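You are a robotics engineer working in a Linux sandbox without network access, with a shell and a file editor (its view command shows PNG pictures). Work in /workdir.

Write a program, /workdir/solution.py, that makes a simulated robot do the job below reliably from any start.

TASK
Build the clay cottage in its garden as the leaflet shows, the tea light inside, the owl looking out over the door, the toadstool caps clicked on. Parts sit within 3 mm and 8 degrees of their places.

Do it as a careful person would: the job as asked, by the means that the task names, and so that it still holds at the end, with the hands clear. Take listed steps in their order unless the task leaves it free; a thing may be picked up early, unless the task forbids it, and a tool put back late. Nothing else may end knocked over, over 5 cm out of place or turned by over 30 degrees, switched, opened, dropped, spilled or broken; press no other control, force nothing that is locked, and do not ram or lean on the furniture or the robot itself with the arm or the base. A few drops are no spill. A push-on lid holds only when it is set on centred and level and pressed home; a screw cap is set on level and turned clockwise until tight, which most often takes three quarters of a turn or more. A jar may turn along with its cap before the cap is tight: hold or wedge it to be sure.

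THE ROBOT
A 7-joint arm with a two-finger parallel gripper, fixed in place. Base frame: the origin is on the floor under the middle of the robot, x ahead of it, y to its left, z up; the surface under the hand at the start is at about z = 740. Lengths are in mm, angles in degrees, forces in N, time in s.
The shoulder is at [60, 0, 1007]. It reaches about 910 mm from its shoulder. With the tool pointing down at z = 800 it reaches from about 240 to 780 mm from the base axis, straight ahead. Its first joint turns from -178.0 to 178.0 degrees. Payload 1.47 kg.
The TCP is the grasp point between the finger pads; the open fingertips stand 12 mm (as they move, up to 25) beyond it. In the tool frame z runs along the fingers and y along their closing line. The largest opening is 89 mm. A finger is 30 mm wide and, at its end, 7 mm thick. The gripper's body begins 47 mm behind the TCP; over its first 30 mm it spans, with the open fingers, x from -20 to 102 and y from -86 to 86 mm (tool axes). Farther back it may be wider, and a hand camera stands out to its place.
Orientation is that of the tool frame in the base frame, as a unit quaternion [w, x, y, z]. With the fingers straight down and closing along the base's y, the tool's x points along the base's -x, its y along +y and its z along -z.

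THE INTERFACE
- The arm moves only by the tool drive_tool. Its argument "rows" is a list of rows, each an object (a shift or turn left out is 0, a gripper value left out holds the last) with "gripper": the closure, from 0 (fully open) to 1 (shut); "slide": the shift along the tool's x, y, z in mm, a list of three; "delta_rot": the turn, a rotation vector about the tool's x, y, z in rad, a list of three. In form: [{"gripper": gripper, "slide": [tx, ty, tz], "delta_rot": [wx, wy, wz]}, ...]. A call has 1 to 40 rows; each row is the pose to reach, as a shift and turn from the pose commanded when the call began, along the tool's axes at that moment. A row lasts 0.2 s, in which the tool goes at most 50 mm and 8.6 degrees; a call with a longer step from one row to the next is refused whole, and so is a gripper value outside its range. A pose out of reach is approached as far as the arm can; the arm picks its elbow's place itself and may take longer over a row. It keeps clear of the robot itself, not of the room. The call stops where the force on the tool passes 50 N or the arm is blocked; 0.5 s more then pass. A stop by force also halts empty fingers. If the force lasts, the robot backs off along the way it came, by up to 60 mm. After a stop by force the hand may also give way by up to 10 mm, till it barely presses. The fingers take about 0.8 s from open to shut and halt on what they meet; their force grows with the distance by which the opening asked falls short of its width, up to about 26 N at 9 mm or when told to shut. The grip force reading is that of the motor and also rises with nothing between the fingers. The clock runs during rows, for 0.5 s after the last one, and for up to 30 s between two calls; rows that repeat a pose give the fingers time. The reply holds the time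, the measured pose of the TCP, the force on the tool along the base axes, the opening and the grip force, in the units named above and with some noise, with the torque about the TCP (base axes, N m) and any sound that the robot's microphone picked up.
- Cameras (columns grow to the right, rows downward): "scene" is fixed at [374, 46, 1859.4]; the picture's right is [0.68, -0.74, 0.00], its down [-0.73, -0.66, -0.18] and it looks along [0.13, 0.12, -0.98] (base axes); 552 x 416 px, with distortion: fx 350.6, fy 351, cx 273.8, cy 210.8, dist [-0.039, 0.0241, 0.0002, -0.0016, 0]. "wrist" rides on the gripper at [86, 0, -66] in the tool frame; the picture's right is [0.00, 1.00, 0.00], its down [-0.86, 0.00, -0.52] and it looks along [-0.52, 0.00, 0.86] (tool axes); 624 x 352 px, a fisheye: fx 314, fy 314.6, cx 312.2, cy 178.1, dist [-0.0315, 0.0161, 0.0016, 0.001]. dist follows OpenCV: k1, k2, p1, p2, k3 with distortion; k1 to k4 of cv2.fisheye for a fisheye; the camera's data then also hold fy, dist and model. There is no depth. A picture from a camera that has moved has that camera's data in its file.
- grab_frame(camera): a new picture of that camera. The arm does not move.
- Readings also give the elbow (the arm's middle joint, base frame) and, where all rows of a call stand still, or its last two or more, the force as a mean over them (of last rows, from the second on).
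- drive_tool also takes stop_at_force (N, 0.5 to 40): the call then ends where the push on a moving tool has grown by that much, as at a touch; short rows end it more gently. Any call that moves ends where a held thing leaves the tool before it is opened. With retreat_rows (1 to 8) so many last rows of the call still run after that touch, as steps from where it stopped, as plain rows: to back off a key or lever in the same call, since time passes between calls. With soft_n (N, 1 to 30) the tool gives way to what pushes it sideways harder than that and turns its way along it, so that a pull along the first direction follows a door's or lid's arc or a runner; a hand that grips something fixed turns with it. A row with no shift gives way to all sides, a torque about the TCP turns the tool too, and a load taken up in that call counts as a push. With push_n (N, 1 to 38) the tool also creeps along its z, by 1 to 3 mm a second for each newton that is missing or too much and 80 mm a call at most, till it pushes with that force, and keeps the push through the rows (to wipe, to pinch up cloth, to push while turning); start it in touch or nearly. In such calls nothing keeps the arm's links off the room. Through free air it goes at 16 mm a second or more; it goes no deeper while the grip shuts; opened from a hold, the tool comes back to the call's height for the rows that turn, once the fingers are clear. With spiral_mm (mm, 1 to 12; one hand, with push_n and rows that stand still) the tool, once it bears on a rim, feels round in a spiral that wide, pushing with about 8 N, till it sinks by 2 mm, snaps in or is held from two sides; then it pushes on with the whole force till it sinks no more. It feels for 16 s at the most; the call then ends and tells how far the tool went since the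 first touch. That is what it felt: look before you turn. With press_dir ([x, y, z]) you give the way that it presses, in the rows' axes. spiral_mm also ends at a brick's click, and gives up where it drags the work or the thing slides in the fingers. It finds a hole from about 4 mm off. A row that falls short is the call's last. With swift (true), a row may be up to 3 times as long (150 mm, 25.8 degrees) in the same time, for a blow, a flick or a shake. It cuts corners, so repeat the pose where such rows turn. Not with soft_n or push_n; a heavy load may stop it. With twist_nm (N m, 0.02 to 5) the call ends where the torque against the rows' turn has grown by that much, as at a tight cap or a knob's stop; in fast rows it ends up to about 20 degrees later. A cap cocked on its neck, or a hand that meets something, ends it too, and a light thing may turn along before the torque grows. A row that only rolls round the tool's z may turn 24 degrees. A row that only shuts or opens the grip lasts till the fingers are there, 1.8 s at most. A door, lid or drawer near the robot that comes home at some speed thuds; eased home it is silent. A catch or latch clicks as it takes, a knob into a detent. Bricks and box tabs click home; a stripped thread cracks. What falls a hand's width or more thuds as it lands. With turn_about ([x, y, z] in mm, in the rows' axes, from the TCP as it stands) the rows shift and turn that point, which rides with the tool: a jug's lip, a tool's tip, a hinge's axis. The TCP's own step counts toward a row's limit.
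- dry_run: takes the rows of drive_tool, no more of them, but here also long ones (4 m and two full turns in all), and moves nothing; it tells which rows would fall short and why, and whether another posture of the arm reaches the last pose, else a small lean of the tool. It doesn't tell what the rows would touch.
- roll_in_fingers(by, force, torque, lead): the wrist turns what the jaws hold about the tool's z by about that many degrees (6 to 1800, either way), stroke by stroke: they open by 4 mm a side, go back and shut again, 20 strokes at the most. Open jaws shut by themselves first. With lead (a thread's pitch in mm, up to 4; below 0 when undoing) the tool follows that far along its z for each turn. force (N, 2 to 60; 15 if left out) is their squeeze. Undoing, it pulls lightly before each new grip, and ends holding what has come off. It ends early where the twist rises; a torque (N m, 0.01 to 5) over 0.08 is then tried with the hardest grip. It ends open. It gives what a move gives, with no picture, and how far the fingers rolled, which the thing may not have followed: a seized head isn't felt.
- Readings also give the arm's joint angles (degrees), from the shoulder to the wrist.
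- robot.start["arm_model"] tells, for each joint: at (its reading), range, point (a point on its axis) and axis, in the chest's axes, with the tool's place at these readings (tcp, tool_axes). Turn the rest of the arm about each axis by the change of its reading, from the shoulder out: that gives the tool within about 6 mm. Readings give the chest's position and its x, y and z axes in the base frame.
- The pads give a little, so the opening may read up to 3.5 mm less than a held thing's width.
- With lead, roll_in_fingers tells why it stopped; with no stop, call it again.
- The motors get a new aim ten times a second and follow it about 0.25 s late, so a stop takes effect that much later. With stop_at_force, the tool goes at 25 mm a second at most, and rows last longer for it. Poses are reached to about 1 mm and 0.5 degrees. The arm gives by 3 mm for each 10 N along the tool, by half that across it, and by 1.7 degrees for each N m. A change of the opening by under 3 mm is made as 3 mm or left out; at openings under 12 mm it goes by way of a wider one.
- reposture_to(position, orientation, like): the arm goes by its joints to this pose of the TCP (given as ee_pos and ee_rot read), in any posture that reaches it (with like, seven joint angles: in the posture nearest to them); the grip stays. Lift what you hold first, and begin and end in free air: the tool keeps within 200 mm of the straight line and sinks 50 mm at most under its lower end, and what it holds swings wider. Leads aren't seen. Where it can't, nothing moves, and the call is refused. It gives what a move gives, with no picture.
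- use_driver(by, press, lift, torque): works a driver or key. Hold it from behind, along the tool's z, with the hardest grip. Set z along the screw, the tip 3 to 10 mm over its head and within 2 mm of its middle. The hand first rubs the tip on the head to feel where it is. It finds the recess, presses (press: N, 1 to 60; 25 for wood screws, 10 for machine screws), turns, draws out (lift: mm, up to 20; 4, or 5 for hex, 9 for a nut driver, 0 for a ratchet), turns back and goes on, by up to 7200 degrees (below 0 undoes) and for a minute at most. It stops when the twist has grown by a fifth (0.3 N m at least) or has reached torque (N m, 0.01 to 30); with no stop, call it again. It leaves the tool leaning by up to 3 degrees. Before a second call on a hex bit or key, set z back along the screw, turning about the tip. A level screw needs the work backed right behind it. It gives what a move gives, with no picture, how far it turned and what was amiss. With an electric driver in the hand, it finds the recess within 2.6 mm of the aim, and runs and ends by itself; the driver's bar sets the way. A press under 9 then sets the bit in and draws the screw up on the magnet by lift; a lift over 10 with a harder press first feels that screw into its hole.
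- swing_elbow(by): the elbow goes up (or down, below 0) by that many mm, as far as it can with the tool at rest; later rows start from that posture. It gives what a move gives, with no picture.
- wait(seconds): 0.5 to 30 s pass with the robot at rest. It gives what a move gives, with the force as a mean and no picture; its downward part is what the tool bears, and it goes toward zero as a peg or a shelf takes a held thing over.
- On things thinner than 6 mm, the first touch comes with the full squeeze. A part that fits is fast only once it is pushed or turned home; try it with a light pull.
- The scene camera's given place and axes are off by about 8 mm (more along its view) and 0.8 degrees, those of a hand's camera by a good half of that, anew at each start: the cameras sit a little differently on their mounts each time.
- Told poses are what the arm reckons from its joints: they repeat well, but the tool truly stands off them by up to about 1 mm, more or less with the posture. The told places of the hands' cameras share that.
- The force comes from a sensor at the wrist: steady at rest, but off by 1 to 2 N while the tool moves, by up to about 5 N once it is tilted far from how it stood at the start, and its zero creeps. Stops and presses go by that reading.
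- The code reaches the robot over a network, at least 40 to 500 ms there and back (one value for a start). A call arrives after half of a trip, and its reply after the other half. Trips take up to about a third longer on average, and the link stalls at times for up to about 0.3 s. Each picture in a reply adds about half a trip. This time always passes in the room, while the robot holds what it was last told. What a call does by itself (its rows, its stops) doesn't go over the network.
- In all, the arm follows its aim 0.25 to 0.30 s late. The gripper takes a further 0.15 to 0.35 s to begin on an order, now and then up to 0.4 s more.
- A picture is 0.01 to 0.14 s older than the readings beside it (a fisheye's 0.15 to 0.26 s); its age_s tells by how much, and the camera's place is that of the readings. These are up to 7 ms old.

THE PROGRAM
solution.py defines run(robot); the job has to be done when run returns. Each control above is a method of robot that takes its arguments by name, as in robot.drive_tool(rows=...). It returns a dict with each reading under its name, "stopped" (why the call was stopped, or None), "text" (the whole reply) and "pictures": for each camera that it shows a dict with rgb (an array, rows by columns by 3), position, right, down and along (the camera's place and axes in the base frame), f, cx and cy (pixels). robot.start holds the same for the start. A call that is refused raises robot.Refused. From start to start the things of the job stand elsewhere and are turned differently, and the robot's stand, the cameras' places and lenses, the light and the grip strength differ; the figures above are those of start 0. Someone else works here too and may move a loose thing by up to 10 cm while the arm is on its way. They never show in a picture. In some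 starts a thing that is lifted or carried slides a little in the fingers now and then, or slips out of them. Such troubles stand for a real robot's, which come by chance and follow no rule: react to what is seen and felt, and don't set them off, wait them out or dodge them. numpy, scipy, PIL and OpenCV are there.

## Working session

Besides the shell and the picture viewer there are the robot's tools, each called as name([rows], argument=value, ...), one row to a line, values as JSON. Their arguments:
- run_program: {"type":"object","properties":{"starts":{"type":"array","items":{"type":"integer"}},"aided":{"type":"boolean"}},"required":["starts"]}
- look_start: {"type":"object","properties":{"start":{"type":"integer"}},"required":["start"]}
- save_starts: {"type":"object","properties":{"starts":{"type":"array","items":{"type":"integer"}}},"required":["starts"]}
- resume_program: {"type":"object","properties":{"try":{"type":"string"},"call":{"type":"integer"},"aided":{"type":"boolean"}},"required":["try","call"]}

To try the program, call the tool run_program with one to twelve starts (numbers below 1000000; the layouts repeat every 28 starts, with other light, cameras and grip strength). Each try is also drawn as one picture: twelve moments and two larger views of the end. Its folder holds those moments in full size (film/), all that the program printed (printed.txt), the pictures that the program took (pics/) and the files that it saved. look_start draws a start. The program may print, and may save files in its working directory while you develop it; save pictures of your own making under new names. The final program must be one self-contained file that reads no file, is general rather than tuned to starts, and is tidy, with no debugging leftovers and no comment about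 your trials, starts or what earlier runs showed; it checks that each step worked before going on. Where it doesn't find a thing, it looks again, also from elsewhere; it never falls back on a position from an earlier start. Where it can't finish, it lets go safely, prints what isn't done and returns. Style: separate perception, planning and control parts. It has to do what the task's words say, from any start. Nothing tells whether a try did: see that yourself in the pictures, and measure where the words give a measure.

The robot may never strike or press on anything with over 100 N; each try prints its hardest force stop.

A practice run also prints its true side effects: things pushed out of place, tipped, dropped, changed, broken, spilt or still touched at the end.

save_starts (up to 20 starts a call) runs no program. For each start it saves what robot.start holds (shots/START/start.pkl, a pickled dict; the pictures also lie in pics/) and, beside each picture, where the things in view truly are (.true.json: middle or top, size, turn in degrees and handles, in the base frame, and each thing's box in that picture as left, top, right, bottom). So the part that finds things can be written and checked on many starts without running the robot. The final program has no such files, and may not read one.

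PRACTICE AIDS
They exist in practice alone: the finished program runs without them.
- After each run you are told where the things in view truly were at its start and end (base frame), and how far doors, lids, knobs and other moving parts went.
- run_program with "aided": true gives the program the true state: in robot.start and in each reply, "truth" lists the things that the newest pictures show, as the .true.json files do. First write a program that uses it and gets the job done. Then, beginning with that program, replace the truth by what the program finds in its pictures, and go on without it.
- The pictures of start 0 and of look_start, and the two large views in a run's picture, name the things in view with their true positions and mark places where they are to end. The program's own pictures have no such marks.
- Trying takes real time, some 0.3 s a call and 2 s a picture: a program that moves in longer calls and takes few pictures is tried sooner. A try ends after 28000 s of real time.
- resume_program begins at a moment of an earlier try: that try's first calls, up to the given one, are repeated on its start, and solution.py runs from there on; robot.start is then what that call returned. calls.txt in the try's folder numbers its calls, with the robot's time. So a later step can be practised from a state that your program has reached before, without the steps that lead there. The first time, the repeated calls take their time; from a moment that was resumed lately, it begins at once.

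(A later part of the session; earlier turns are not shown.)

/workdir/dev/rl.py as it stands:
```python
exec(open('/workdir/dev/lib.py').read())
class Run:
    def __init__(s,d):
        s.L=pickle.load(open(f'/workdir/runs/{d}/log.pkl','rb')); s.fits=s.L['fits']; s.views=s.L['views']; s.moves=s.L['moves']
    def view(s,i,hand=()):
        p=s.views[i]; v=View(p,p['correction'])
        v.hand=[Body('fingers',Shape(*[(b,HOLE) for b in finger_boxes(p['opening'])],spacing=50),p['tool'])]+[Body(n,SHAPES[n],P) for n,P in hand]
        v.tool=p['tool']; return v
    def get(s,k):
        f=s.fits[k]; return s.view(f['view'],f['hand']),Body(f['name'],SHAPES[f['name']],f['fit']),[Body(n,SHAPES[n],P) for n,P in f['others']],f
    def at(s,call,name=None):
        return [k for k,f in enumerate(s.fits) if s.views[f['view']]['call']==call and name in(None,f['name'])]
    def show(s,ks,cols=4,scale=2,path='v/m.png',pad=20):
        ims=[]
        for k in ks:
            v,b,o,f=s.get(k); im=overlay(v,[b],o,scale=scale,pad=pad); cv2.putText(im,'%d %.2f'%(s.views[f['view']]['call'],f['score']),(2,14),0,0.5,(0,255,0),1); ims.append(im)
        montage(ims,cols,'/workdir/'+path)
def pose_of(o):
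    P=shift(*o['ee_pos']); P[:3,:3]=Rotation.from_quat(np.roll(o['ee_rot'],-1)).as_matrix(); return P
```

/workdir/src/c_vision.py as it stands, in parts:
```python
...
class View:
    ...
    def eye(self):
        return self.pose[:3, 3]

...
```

```bash
cd /workdir && cat runs/007_start7/notes.txt | head -80; cat > dev/q1.py <<'E'
exec(open('/workdir/dev/rl.py').read())
R=Run('007_start7')
prev=None
for c,n,k,o in R.moves:
    if c<30: continue
    P=pose_of(o)
    print(c,len(k['rows']),np.array(k['rows'][-1]['slide']),np.degrees(k['rows'][-1]['delta_rot']),'|',o['ee_pos'],np.array(o['joint angles']),o['force'],(o['stopped'] or '')[:20])
E
python3 dev/q1.py | head -90
```

```text
[30] calibration [ 2.18  2.07 -5.58 -0.18 -0.24 -0.22] [478.47 275.97 739.99] -153.2257956624873
[30] roof [np.float64(0.89)]
[30] large tier [np.float64(0.9), np.float64(0.42), np.float64(0.31), np.float64(0.29), np.float64(0.24), np.float64(0.24)]
[30] medium tier [np.float64(0.89), np.float64(0.37), np.float64(0.31), np.float64(0.25), np.float64(0.25), np.float64(0.18)]
[30] small tier [np.float64(0.83), np.float64(0.38), np.float64(0.36), np.float64(0.29), np.float64(0.29), np.float64(0.0)]
[30] tea light [np.float64(0.77), np.float64(0.29), np.float64(0.25), np.float64(0.21), np.float64(0.2), np.float64(0.13)]
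[30] fence [np.float64(0.7), np.float64(0.69), np.float64(0.3), np.float64(0.23), np.float64(0.09), np.float64(0.05)]
[30] cap [np.float64(0.8), np.float64(0.8)]
[30] owl [np.float64(0.73), np.float64(0.34), np.float64(0.3), np.float64(0.19), np.float64(0.19), np.float64(0.13)]
[30] chimney pot [np.float64(0.72), np.float64(0.36), np.float64(0.35), np.float64(0.24), np.float64(0.0), np.float64(0.0)]
[30] chimney [np.float64(0.62), np.float64(0.31), np.float64(0.29), np.float64(0.27), np.float64(0.25), np.float64(0.23)]
[30] == tea light 0.0 37 0
[33] refit tea light [ 0.15 -0.19  0.    0.   -0.   -0.  ] 0.92 140
[41] gripped 36.3 37 [-0.1 -0.1  0.2]
[42] refit tea light [ 0.63  0.58  0.   -0.   -0.    0.  ] 0.62 132
[42] held [-0.32 -0.26 -1.29 -0.06 -0.14 -0.31]
[47] refit tea light [ 0.61 -0.07 -0.23 -0.11 -0.42 -0.  ] 0.72 132
[47] refit plate [ 0.01  0.13  0.07 -0.    0.    0.01] 0.92 745
[52] lower [0 0] [ 0.08  0.27 -1.93] [0.4 0.2 1. ] None
[57] refit tea light [-0.46 -0.34 -0.    0.    0.   -0.  ] 0.97 116
[57] == door 3.2 13 0
[61] refit door [-0.13  0.95  0.   -0.    0.    0.1 ] 0.82 119
[65] gripped 12.9 13 [ 0.1 -0.2  0.4]
[66] refit door [ 0.5   0.05  0.    0.    0.   -0.29] 0.6 57
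[66] held [ 0.06 -0.24 -0.56  0.02 -0.16 -0.23]
[71] refit door [-0.27  0.06  0.32  0.16 -0.15  0.06] 0.98 63
[71] refit plate [-0.3  -0.01  0.05  0.    0.   -0.05] 0.91 519
[76] lower [0 0] [ 0.07  0.31 -2.23] [ 0.  -0.5  0.1] None
[81] refit door [-0.86 -0.56 -0.    0.   -0.   -0.15] 0.98 101
[81] == doorway gable 0.2 9 0
[84] refit doorway gable [ 0.31  1.03 -0.   -0.    0.    0.18] 0.75 181
[92] gripped 9.2 9 [ 0.1 -0.3  0.2]
[93] refit doorway gable [-0.23 -0.15 -0.   -0.   -0.   -0.07] 0.77 117
[93] held [-1.19 -0.36 -1.05 -0.01 -0.   -0.1 ]
[98] refit doorway gable [ 0.17 -0.37 -0.13 -0.3  -0.12  0.11] 0.89 116
[98] refit plate [ 0.1  -0.46 -0.   -0.    0.    0.06] 0.96 639
[103] lower [0 0] [0.47 0.77 7.91] [ 0.1 -0.1  0.2] stopped in row 30: the force on the tool changed by as much as was asked; the commanded pose now lies on the row's line, as far along as the tool got
[108] lower [0.8 0. ] [ 0.47 -0.33 -1.49] [ 0.1 -0.2 -0.8] None
[113] refit doorway gable [-0.73  0.33 -0.   -0.    0.    0.13] 0.8 184
[113] == window gable 0.2 9 0
[115] refit window gable [ 0.42 -0.46 -0.   -0.    0.    2.29] 0.53 174
[125] gripped 8.7 9 [0.1 0.3 0.2]
[126] refit window gable [-0.42 -1.32 -0.    0.    0.    0.79] 0.64 108
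[126] held [-1.31 -0.82 -0.37  0.12  0.16  1.27]
[131] refit window gable [-0.04  0.22  0.22  0.1   0.11 -0.25] 0.62 107
[131] refit plate [-0.27  0.35 -0.01  0.   -0.   -0.01] 0.89 377
[136] lower [0 0] [ 0.42 -0.4   7.81] [0.1 0.1 0.5] stopped in row 7: the force on the tool changed by as much as was asked; the commanded pose now lies on the row's line, as far along as the tool got
[141] lower [0.8 0. ] [0.62 0.6  7.41] [0.2 0.4 0.4] stopped in row 6: the force on the tool changed by as much as was asked; the commanded pose now lies on the row's line, as far along as the tool got
[146] lower [0.4  0.69] [0.52 0.3  7.81] [-0.2 -0.2  0.2] stopped in row 5: the force on the tool changed by as much as was asked; the commanded pose now lies on the row's line, as far along as the tool got
[151] lower [-0.4   0.69] [ 0.22 -0.1   7.91] [ 0.  -0.3  0.3] stopped in row 5: the force on the tool changed by as much as was asked; the commanded pose now lies on the row's line, as far along as the tool got
[156] lower [-0.8  0. ] [-0.48 -0.    7.91] [0.1 0.1 0.3] stopped in row 5: the force on the tool changed by as much as was asked; the commanded pose now lies on the row's line, as far along as the tool got
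[161] lower [-0.4  -0.69] [ 0.82 -0.31  7.51] [ 0.  -0.1  0.2] stopped in row 6: the force on the tool changed by as much as was asked; the commanded pose now lies on the row's line, as far along as the tool got
[166] lower [ 0.4  -0.69] [0.52 0.29 7.81] [ 0.  -0.2  0.4] stopped in row 4: the force on the tool changed by as much as was asked; the commanded pose now lies on the row's line, as far along as the tool got
[171] lower [1.6 0. ] [ 1.12 -0.    7.81] [ 0.1 -0.2  0.1] stopped in row 6: the force on the tool changed by as much as was asked; the commanded pose now lies on the row's line, as far along as the tool got
[176] lower [1.29 0.94] [-0.57  0.15  7.91] [0.2 0.1 0.6] stopped in row 6: the force on the tool changed by as much as was asked; the commanded pose now lies on the row's line, as far along as the tool got
[181] lower [0.49 1.52] [ 0.23 -0.23  8.11] [ 0.1 -0.2  0.4] stopped in row 5: the force on the tool changed by as much as was asked; the commanded pose now lies on the row's line, as far along as the tool got
[186] lower [-0.49  1.52] [0.12 1.07 8.21] [-0.4 -0.2  0.6] stopped in row 5: the force on the tool changed by as much as was asked; the commanded pose now lies on the row's line, as far along as the tool got
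[191] lower [-1.29  0.94] [0.02 0.65 7.81] [-0.4  0.   0.2] stopped in row 6: the force on the tool changed by as much as was asked; the commanded pose now lies on the row's line, as far along as the tool got
[196] lower [-1.6  0. ] [0.02 0.1  7.71] [-0.1 -0.1  0.3] stopped in row 5: the force on the tool changed by as much as was asked; the commanded pose now lies on the row's line, as far along as the tool got
[201] lower [-1.29 -0.94] [-0.08  0.24  7.71] [ 0.  -0.1  0.8] stopped in row 6: the force on the tool changed by as much as was asked; the commanded pose now lies on the row's line, as far along as the tool got
[206] lower [-0.49 -1.52] [0.02 0.82 7.51] [0.  0.5 0.5] stopped in row 6: the force on the tool changed by as much as was asked; the commanded pose now lies on the row's line, as far along as the tool got
[211] lower [ 0.49 -1.52] [0.13 0.22 7.81] [-0.1  0.1  0. ] stopped in row 5: the force on the tool changed by as much as was asked; the commanded pose now lies on the row's line, as far along as the tool got
[216] lower [ 1.29 -0.94] [0.53 0.04 7.71] [0.1 0.2 0.3] stopped in row 5: the force on the tool changed by as much as was asked; the commanded pose now lies on the row's line, as far along as the tool got
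[216] Traceback (most recent call last):
  File "solution.py", line 1369, in run
    _run(_Spy(robot))
    ~~~~^^^^^^^^^^^^^
  File "solution.py", line 1329, in run
    Builder(robot).build()
    ~~~~~~~~~~~~~~~~~~~~^^
  File "solution.py", line 1325, in build
    self.put(seat, transfer)
    ~~~~~~~~^^^^^^^^^^^^^^^^
  File "solution.py", line 1284, in put
    height = self.lower(tool, seat.depth)
  File "solution.py", line 1313, in lower
    raise Trouble("the part does not go in")
<run_path>.Trouble: the part does not go in

[216] cpu 26 s
31 20 [196.65  72.34   0.3 ] [   0.09   -0.01 -111.76] | [381.9, 55.7, 911.7] [ 27.1 -25.4 -16.8 149.9  -8.5  54.7   1.9] [0.2, 0.1, 0.3] 
32 8 [-0.39  0.17 80.72] [-0.21 -0.14 -0.11] | [381.6, 55.0, 830.9] [ 27.3 -14.4 -18.4 156.5  -7.9  37.3   0.4] [0.0, -0.1, 0.3] 
34 4 [17.09 -0.94  0.02] [ 0.48 -0.11  0.31] | [398.2, 60.2, 831.3] [ 28.2 -10.7 -18.8 153.   -5.4  37.4  -0.8] [-0.2, -0.1, 0.1] 
35 4 [-1.34 -0.25 25.78] [-0.24  0.08 -0.22] | [396.7, 60.4, 805.2] [ 28.6  -6.3 -19.1 154.5  -3.6  31.7  -2.1] [-0.1, 0.0, 0.2] 
36 12 [ 0.07  0.35 30.68] [-0.24  0.08 -0.22] | [397.0, 60.0, 774.5] [ 29.1   0.  -18.9 155.4  -0.7  24.5  -4.6] [-0.2, 0.1, 0.0] 
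37 3 [-0.16 -0.25 -0.02] [ 0.24 -0.09  0.24] | [396.3, 60.4, 774.4] [ 29.1   0.  -18.9 155.2   0.3  24.9  -5. ] [-0.1, -0.1, 0.0] 
38 3 [ 0.41  0.32 -0.12] [-0.13  0.1  -0.22] | [397.2, 59.8, 774.4] [ 29.    0.1 -19.  155.1   0.4  24.9  -5.7] [0.1, 0.2, 0.3] 
39 3 [-0.31 -0.49 -0.12] [-0.13  0.1   0.24] | [396.4, 60.6, 774.2] [ 29.1  -0.1 -18.9 155.5  -0.8  24.5  -3.9] [0.3, -0.1, 0.4] 
40 3 [ 0.26  0.49 -0.32] [ 0.36 -0.07 -0.22] | [396.8, 59.6, 775.3] [ 29.   -0.1 -19.  155.1   0.2  25.1  -5.5] [0.1, -0.1, 0.2] 
41 2 [0. 0. 0.] [0. 0. 0.] | [396.9, 59.6, 775.4] [ 29.   -0.1 -19.  155.1   0.2  25.1  -5.5] [-0.1, -0.1, 0.2] 
43 8 [ -0.03   0.01 -12.  ] [0. 0. 0.] | [397.3, 60.4, 786.9] [ 28.8  -2.5 -18.9 154.8  -1.5  27.7  -4.2] [0.2, 0.2, -0.1] 
44 8 [  -0.2    -0.27 -118.73] [0. 0. 0.] | [396.8, 59.8, 906.1] [ 29.3 -21.4 -18.8 147.6  -8.2  53.1   1.3] [0.0, -0.2, -0.4] 
45 12 [ 181.69 -171.66    0.94] [ -0.32  -0.08 -11.69] | [526.9, 273.6, 906.0] [ 38.9  16.8  -9.4 106.2   3.3  57.    1.4] [0.0, -0.2, 0.2] 
46 8 [ -1.01   0.13 108.44] [-0.23 -0.42 -0.38] | [525.8, 272.1, 796.8] [ 39.7  26.8  -9.9 111.4   5.9  42.5  -0.8] [0.1, -0.1, 0.0] 
48 4 [ 2.17 -0.87  5.1 ] [0.59 0.1  0.11] | [527.6, 274.1, 792.7] [ 39.2  27.7  -9.5 110.7   6.6  42.4  -1.3] [0.2, -0.2, -0.1] 
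49 3 [-1.35  0.05  0.57] [-0.03  0.23  0.09] | [526.6, 273.3, 791.4] [ 39.1  27.4  -9.4 111.6   6.8  41.4  -1.5] [0.1, 0.0, 0.0] 
50 3 [-0.1  -0.2  -0.73] [-0.28 -0.19  0.09] | [526.4, 273.5, 792.1] [ 39.2  27.6  -9.5 111.    6.6  42.4  -1.3] [0.1, 0.0, 0.0] 
51 3 [-0.01  0.07 -0.03] [-0.03  0.23  0.09] | [526.4, 273.4, 792.1] [ 39.2  27.3  -9.5 111.6   6.8  41.6  -1. ] [0.0, -0.1, 0.1] 
52 12 [ 0.02  0.03 12.97] [-0.28 -0.19 -0.38] | [526.5, 273.7, 779.7] [ 39.3  29.   -9.4 111.3   6.3  40.5  -0.9] [0.4, 0.2, 1.0] 
53 2 [0. 0. 0.] [0. 0. 0.] | [526.5, 273.7, 779.6] [ 39.3  29.   -9.4 111.3   6.3  40.5  -0.9] [0.2, 0.1, 0.4] 
54 9 [ -0.12   0.23 -31.  ] [0. 0. 0.] | [526.7, 274.4, 810.7] [ 39.6  25.5  -9.7 110.7   5.4  44.5  -0.3] [0.0, 0.0, 0.1] 
55 4 [ -0.1    0.19 -26.16] [0. 0. 0.] | [526.2, 273.6, 836.5] [ 39.6  22.8  -9.9 109.9   4.6  47.9   0.2] [0.0, -0.1, 0.2] 
56 4 [-15.16   0.14  -0.3 ] [0. 0. 0.] | [512.9, 266.5, 836.3] [ 40.   20.3 -10.  113.7   4.2  46.6   0.5] [0.3, -0.1, 0.2] 
58 7 [ -0.25   0.6  -56.45] [0. 0. 0.] | [512.5, 266.3, 893.5] [ 40.   15.2 -10.1 110.5   2.8  54.8   1.4] [0.0, -0.2, 0.1] 
59 21 [-275.71 -127.44    0.49] [   0.02    0.6  -115.24] | [209.7, 253.2, 893.2] [ 60.6 -30.1  -1.2 157.7  -0.8  52.2 -82.3] [0.2, 0.0, 0.2] 
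60 7 [ 0.9  -0.12 42.42] [0.11 0.07 0.13] | [208.8, 253.6, 850.4] [ 60.6 -24.2  -1.  161.5  -0.8  42.6 -82.2] [0.2, -0.1, 0.4] 
62 4 [13.55  1.26 -0.02] [ 0.22  0.11 -0.05] | [198.7, 262.7, 850.6] [ 61.8 -23.2   0.3 160.5   0.3  42.9 -80.5] [-0.1, -0.1, 0.2] 
63 4 [-0.05  0.05 20.21] [-0.25  0.07  0.03] | [198.5, 262.8, 830.7] [ 61.9 -20.1   0.1 162.2   0.7  37.6 -81. ] [0.1, -0.1, 0.2] 
64 11 [-0.47 -0.03 25.31] [ 0.07 -0.4   0.03] | [198.8, 262.4, 805.4] [ 61.6 -14.8   0.6 163.3   0.1  31.5 -80.3] [0.1, 0.0, 0.1] 
65 2 [0. 0. 0.] [0. 0. 0.] | [198.8, 262.4, 805.4] [ 61.6 -14.8   0.6 163.3   0.1  31.5 -80.3] [0.1, -0.2, 0.4] 
67 8 [ -0.03   0.   -12.  ] [0. 0. 0.] | [199.5, 262.8, 817.5] [ 61.5 -17.2   0.6 162.7   0.1  34.5 -80.4] [-0.1, -0.2, -0.1] 
68 8 [  -0.21    0.07 -112.12] [0. 0. 0.] | [199.5, 262.6, 929.7] [ 61.3 -32.6   0.7 152.9   0.3  59.7 -80.7] [0.2, -0.2, -0.3] 
69 21 [-214.89  226.38    0.63] [  0.3   -0.05 115.43] | [507.5, 310.6, 928.7] [ 39.5  16.5  -5.2 102.4   1.5  61.5   6.7] [0.0, -0.1, -0.1] 
70 8 [  1.04  -0.58 107.02] [0.19 0.12 0.06] | [507.8, 311.7, 821.8] [ 41.   24.7  -6.8 109.6   4.1  45.8   5.1] [0.2, -0.1, 0.0] 
72 4 [0.66 0.56 6.27] [ 0.08 -0.23 -0.05] | [509.3, 311.3, 815.7] [ 40.9  25.8  -6.7 109.    4.2  45.8   5. ] [0.1, -0.1, 0.1] 
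73 3 [-1.09 -0.43 -0.52] [ 0.05  0.2  -0.02] | [507.8, 311.7, 815.7] [ 41.   25.6  -6.7 109.3   4.1  45.7   5.1] [0.2, -0.1, 0.2] 
74 3 [ 0.06  0.61 -0.53] [ 0.05  0.2  -0.02] | [507.7, 311.2, 816.5] [ 40.9  25.2  -6.7 109.9   4.2  45.    5. ] [0.0, -0.1, -0.1] 
75 3 [0.38 0.21 0.28] [-0.07 -0.29 -0.02] | [508.5, 310.5, 816.2] [ 40.9  25.5  -6.8 109.2   4.1  45.8   5. ] [0.0, 0.1, -0.2] 
76 12 [ 0.07 -0.79 12.97] [ 0.05  0.2  -0.02] | [508.2, 311.5, 803.5] [ 40.8  26.7  -6.5 110.1   4.4  43.4   4.9] [0.0, -0.5, 0.1] 
77 2 [0. 0. 0.] [0. 0. 0.] | [508.2, 311.5, 803.4] [ 40.8  26.7  -6.5 110.1   4.4  43.3   4.9] [-0.1, -0.3, 0.4] 
78 9 [  0.06  -0.04 -25.  ] [0. 0. 0.] | [508.2, 311.3, 828.1] [ 40.8  24.1  -6.6 109.4   3.9  46.6   5.3] [0.1, -0.2, 0.2] 
79 4 [  0.05  -0.03 -22.43] [0. 0. 0.] | [508.2, 311.3, 851.3] [ 40.8  21.9  -6.7 108.4   3.4  49.7   5.6] [0.1, 0.0, 0.3] 
80 4 [-13.81   0.62   0.74] [ 0.   -0.   -0.11] | [496.6, 305.0, 850.3] [ 41.1  19.8  -6.6 111.7   3.2  48.5   5.9] [0.1, 0.1, 0.1] 
82 7 [  0.13   0.07 -68.85] [0. 0. 0.] | [496.8, 304.0, 918.8] [ 40.8  14.3  -6.6 107.3   2.1  58.4   6.5] [0.1, 0.0, 0.2] 
83 21 [-145.41 -171.63   -0.31] [   0.02   -0.27 -115.6 ] | [288.9, 391.3, 919.6] [ 47.2   0.   12.5 125.1   0.1  54.9 -83.1] [0.3, -0.1, 0.1] 
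85 3 [-6.89 -0.66 -0.  ] [-0.05 -0.02  0.05] | [293.9, 385.7, 919.7] [ 46.7  -0.4  12.  125.5   0.2  54.9 -84. ] [-0.2, 0.0, 0.1] 
86 5 [-0.14  0.51 31.34] [-0.07 -0.11 -0.05] | [294.6, 386.4, 888.5] [ 46.6   2.4  12.2 127.9  -0.6  49.8 -83.4] [0.1, 0.1, 0.4] 
87 12 [-0.01 -0.47 30.15] [-0.07 -0.11 -0.05] | [294.2, 386.5, 858.8] [ 46.5   5.5  12.3 129.8  -1.6  44.9 -82.7] [0.0, -0.1, 0.4] 
88 3 [-0.33 -0.33  0.44] [-0.04 -0.   -0.05] | [294.2, 386.5, 858.8] [ 46.5   5.5  12.3 129.8  -1.6  44.9 -82.7] [-0.2, -0.1, 0.2] 
89 3 [-0.33 -0.33  0.44] [-0.04 -0.   -0.05] | [294.3, 385.2, 857.9] [ 46.5   5.4  12.3 130.1  -1.6  44.6 -82.8] [0.1, -0.2, 0.2] 
90 3 [ 0.54  0.64 -0.46] [-0.04 -0.   -0.05] | [293.9, 386.2, 857.9] [ 46.5   5.4  12.4 130.   -1.6  44.6 -83.2] [-0.1, -0.3, 0.2] 
91 3 [-0.39  0.09 -0.46] [-0.04 -0.    0.56] | [293.9, 386.1, 859.2] [ 46.5   5.3  12.4 130.   -1.6  44.8 -82.7] [0.1, 0.0, 0.2] 
92 2 [0. 0. 0.] [0. 0. 0.] | [294.9, 385.4, 859.2] [ 46.4   5.3  12.3 130.   -1.5  44.8 -82.8] [0.1, -0.3, 0.2] 
94 8 [ -0.     0.01 -12.  ] [0. 0. 0.] | [294.8, 385.7, 870.7] [ 46.3   4.1  12.5 129.3  -1.1  46.7 -83.1] [0.0, -0.1, -0.9] 
95 8 [   0.29    0.14 -112.4 ] [0. 0. 0.] | [293.7, 386.0, 983.6] [ 45.5  -4.2  12.9 118.8   1.1  65.3 -84.7] [0.1, 0.1, -1.3] 
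96 21 [-215.07   69.92    0.05] [ -0.11  -0.17 115.73] | [507.0, 309.6, 983.6] [32.1 13.5  2.9 97.4 -0.8 68.9  8.3] [-0.1, -0.1, -0.9] 
97 7 [ 0.23 -1.09 62.51] [ 0.05 -0.22  0.11] | [506.8, 310.9, 920.8] [ 32.   16.4   3.1 104.   -1.   59.5   9.1] [0.1, -0.1, -0.9] 
99 4 [0.73 0.24 5.64] [ 0.17 -0.18 -0.41] | [507.8, 310.8, 915.3] [ 32.   17.1   3.1 103.8  -1.2  59.4   8.6] [-0.1, -0.1, -0.9] 
100 3 [-0.89 -0.82 -0.29] [0.08 0.14 0.19] | [507.0, 311.6, 916.1] [ 32.1  17.    3.2 103.7  -1.2  59.5   8.8] [0.1, -0.4, -0.7] 
101 3 [-0.54  0.25  0.51] [0.08 0.14 0.19] | [506.5, 310.9, 915.8] [ 31.8  16.6   3.2 104.6  -0.5  58.7   8.7] [0.2, 0.0, -1.0] 
102 3 [ 0.22 -0.14  0.21] [-0.56 -0.13 -0.39] | [506.8, 310.5, 914.8] [ 32.1  16.9   3.1 104.1  -1.5  59.2   9.2] [0.1, -0.1, -1.0] 
103 35 [ 0.24 -1.09 58.2 ] [ 0.44  0.11 -0.17] | [507.1, 311.9, 867.0] [ 31.8  20.2   3.4 107.9  -1.2  51.6   8.5] [0.1, -0.1, 0.2] stopped in row 30: t
104 3 [-0.05  0.83 -2.  ] [-0.2  -0.16  0.3 ] | [506.3, 311.1, 868.7] [ 31.9  20.2   3.3 107.5  -1.3  52.4   9. ] [0.4, -0.1, -1.0] 
105 3 [ 1.02  0.48 -0.3 ] [-0.06  0.23 -0.17] | [507.7, 311.1, 869.4] [ 31.9  20.2   3.2 107.4  -1.5  52.4   8.9] [-0.5, -0.2, -1.4] 
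106 3 [-0.23 -0.15  0.4 ] [ 0.13 -0.08  0.08] | [507.3, 311.2, 868.8] [ 31.9  20.3   3.3 107.5  -1.6  52.3   8.9] [-0.3, -0.1, -1.0] 
107 3 [ 0.08  0.13 -0.2 ] [0.11 0.03 0.08] | [507.4, 311.2, 869.0] [ 31.9  20.3   3.3 107.5  -1.6  52.3   8.9] [0.0, -0.2, -0.9] 
108 11 [-0.02  0.05 12.  ] [ 0.13 -0.08  0.08] | [507.9, 310.8, 857.6] [ 31.5  21.3   3.4 108.1  -1.1  50.7   8.4] [0.1, -0.2, -0.8] 
109 2 [0. 0. 0.] [0. 0. 0.] | [507.9, 310.8, 857.3] [ 31.5  21.3   3.4 108.1  -1.1  50.7   8.4] [0.1, -0.3, 0.2] 
110 9 [ -0.07  -0.2  -30.  ] [0. 0. 0.] | [508.0, 310.8, 887.5] [ 31.4  18.9   3.6 106.2  -0.9  55.    8.3] [-0.1, -0.2, 0.1] 
111 5 [ -0.08  -0.21 -31.44] [0. 0. 0.] | [507.9, 310.7, 918.6] [ 31.3  16.8   3.7 103.7  -0.8  59.5   8.2] [0.1, -0.2, -0.2] 
112 3 [ 7.29  2.79 -0.38] [-0.  0. -0.] | [515.1, 311.7, 918.8] [ 31.   18.    3.6 102.   -0.8  60.1   7.9] [-0.3, -0.2, 0.1] 
114 14 [-111.31 -183.34    0.39] [-0.1   0.23 64.58] | [333.0, 424.5, 919.1] [ 51.3   9.2   6.3 113.9  -1.3  56.6  96.1] [0.2, 0.0, 0.2] 
116 3 [-6.12  3.81 -0.03] [-0.09 -0.16 -2.47] | [326.3, 425.7, 918.8] [ 51.5   8.8   6.9 114.6  -1.4  56.4  94.3] [0.0, 0.0, 0.1] 
117 5 [-1.19  0.57 30.41] [-0.25 -0.15  0.02] | [324.3, 426.3, 888.6] [ 51.5  11.3   7.  116.6  -1.7  52.5  94.7] [0.0, -0.2, 0.1] 
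118 3 [ 0.87 -0.25  0.21] [0.29 0.04 0.02] | [325.8, 426.5, 888.5] [ 51.4  11.4   6.9 116.4  -1.7  52.5  94.5] [-0.3, 0.0, 0.2] 
119 3 [-0.24  0.78  0.11] [0.29 0.04 0.02] | [325.1, 425.5, 888.7] [ 51.2  10.8   7.  117.3  -1.2  51.5  94.1] [0.0, 0.0, 0.1] 
120 12 [-0.06 -0.24 30.31] [-0.33  0.36  0.02] | [325.3, 425.6, 858.2] [ 51.5  13.7   6.9 119.1  -2.4  47.1  95.1] [0.1, -0.1, 0.2] 
121 3 [-0.35 -0.24 -0.19] [-0.25 -0.15  0.02] | [324.6, 426.3, 858.3] [ 51.5  14.    7.  118.5  -2.2  47.9  95. ] [0.0, 0.0, 0.0] 
122 3 [ 0.62 -0.07 -0.09] [0.29 0.04 0.02] | [325.0, 425.6, 858.5] [ 51.4  13.9   6.9 118.5  -2.2  47.9  94.9] [0.2, 0.1, 0.0] 
123 3 [-0.11 -0.41  0.11] [0.29 0.04 0.02] | [325.7, 426.3, 858.5] [ 51.5  13.8   6.9 118.8  -2.4  47.2  95. ] [-0.1, 0.2, 0.3] 
124 3 [-0.28  0.56  0.11] [-0.25 -0.15  0.02] | [324.2, 426.4, 858.4] [ 51.6  13.7   6.9 119.   -2.4  47.2  95.2] [-0.1, 0.0, 0.2] 
125 2 [0. 0. 0.] [0. 0. 0.] | [324.2, 426.6, 858.4] [ 51.6  13.7   6.9 119.   -2.4  47.1  95.7] [0.1, 0.3, 0.2] 
127 9 [  0.03  -0.03 -12.  ] [0. 0. 0.] | [325.3, 426.0, 870.5] [ 51.5  12.5   7.  118.3  -2.1  49.   95.4] [-0.1, 0.0, -1.3] 
128 8 [   0.29   -0.56 -111.8 ] [0. 0. 0.] | [325.4, 426.1, 981.9] [ 50.7   5.4   7.7 108.1  -0.9  66.2  94.5] [0.0, 0.1, -1.4] 
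129 14 [288.33  26.08   0.21] [  0.02  -0.2  -61.26] | [544.7, 236.7, 981.6] [26.7 12.9 -0.9 98.4  0.6 68.8  0. ] [-0.3, 0.3, -1.1] 
130 8 [ -0.29   0.68 107.2 ] [-0.26  0.31  0.14] | [544.7, 236.8, 873.9] [ 29.5  18.7  -3.8 109.    1.6  52.1  -0.6] [0.2, -0.1, -1.2] 
132 4 [0.34 0.69 5.4 ] [ 0.28 -0.17  0.11] | [545.6, 236.3, 868.8] [ 29.4  19.2  -3.8 109.1   1.6  51.4  -0.8] [-0.1, -0.2, -1.0] 
133 3 [-0.92 -0.45 -0.1 ] [ 0.09 -0.2   0.15] | [544.6, 236.5, 869.3] [ 29.2  19.4  -3.7 108.6   2.   52.3  -1. ] [-0.1, 0.1, -1.0] 
134 3 [-0.1   0.17  0.41] [-0.29  0.42  0.03] | [544.4, 236.4, 868.9] [ 29.5  19.   -3.8 109.4   1.6  51.3  -0.2] [0.0, 0.0, -1.0] 
135 3 [0.12 0.16 0.01] [ 0.06 -0.09 -0.44] | [544.3, 236.4, 868.1] [ 29.4  19.1  -3.7 109.4   1.6  51.2  -0.7] [0.0, -0.2, -1.1] 
```

```bash
cd /workdir && cat > solution.py <<'E'
import numpy as np, pickle
def run(robot):
    L=[]
    def mv(tag,s=(0,0,0),r=(0,0,0),n=3,**k):
        o=robot.drive_tool(rows=[{"slide":list(map(float,s)),"delta_rot":np.radians(r).tolist()}]*n,**k)
        L.append((tag,s,r,{x:y for x,y in o.items() if x not in("pictures","truth")}))
    robot.drive_tool(rows=[{"slide":[-15.*i,-10.*i,8.*i],"delta_rot":[0,0,0.05*i]} for i in range(1,11)])
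    mv('0')
    for ax in range(3):
        for sg in (1,-1):
            for i in range(16): mv('t%d'%ax,np.eye(3)[ax]*0.2*sg)
    for ax in (0,2):
        for sg in (1,-1):
            for i in range(14): mv('r%d'%ax,r=np.eye(3)[ax]*0.1*sg)
    for i in range(8):
        mv('fro',(5,0,0)); mv('to',(-5,0,0))
    for i in range(8):
        mv('up',(0,0,-5)); mv('dn',(0,0,5))
    for i in range(12): mv('z1',(0,0,1.0))
    for i in range(12): mv('z1s',(0,0,-1.0),n=1,stop_at_force=3)
    pickle.dump(L,open('q.pkl','wb'))
E
```

```text
(no output)
```

run_program(starts=[7], aided=true)

```text
start 7: the program ran to its end; ended at 305 s after 210 calls; force stops 0; side effects: none; picture: runs/008_start7/film.png
truly, at the start (base frame, mm): garden plate middle [478.0, 277.0, 780.0], turned -153.0 degrees; electric tea light middle [397.0, 61.0, 758.0], turned -124.0 degrees; cottage door middle [199.0, 263.0, 773.0], turned -38.0 degrees; doorway gable middle [295.0, 388.0, 802.0], turned -38.0 degrees; cottage side wall middle [230.0, 304.0, 782.0], turned -38.0 degrees; window gable middle [327.0, 430.0, 802.0], turned -38.0 degrees; cottage side wall middle [262.0, 345.0, 782.0], turned -38.0 degrees; cottage roof middle [714.0, 171.0, 783.0], turned -65.0 degrees; chimney middle [782.0, -99.0, 759.0], turned -14.0 degrees; chimney pot middle [333.0, 95.0, 748.0], turned 43.0 degrees; little owl middle [654.0, -139.0, 759.0], turned 100.0 degrees; large fir tier middle [94.0, 452.0, 750.0], turned -165.0 degrees; medium fir tier middle [334.0, 674.0, 750.0], turned 83.0 degrees; small fir tier middle [425.0, 547.0, 757.0], turned 76.0 degrees; picket fence middle [514.0, -23.0, 759.0], turned -52.0 degrees; picket fence middle [583.0, 50.0, 759.0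], turned 71.0 degrees
truly, at the end (base frame, mm): garden plate middle [478.0, 277.0, 780.0], turned -153.0 degrees; electric tea light middle [397.0, 61.0, 758.0], turned -124.0 degrees; cottage door middle [199.0, 263.0, 773.0], turned -38.0 degrees; doorway gable middle [295.0, 388.0, 802.0], turned -38.0 degrees; cottage side wall middle [230.0, 304.0, 782.0], turned -38.0 degrees; window gable middle [327.0, 430.0, 802.0], turned -38.0 degrees; cottage side wall middle [262.0, 345.0, 782.0], turned -38.0 degrees; cottage roof middle [714.0, 171.0, 783.0], turned -65.0 degrees; chimney middle [782.0, -99.0, 759.0], turned -14.0 degrees; chimney pot middle [333.0, 95.0, 748.0], turned 43.0 degrees; little owl middle [654.0, -139.0, 759.0], turned 100.0 degrees; large fir tier middle [94.0, 452.0, 750.0], turned -165.0 degrees; medium fir tier middle [334.0, 674.0, 750.0], turned 83.0 degrees; small fir tier middle [425.0, 547.0, 757.0], turned 76.0 degrees; picket fence middle [514.0, -23.0, 759.0], turned -52.0 degrees; picket fence middle [583.0, 50.0, 759.0], turned 71.0 degrees
```

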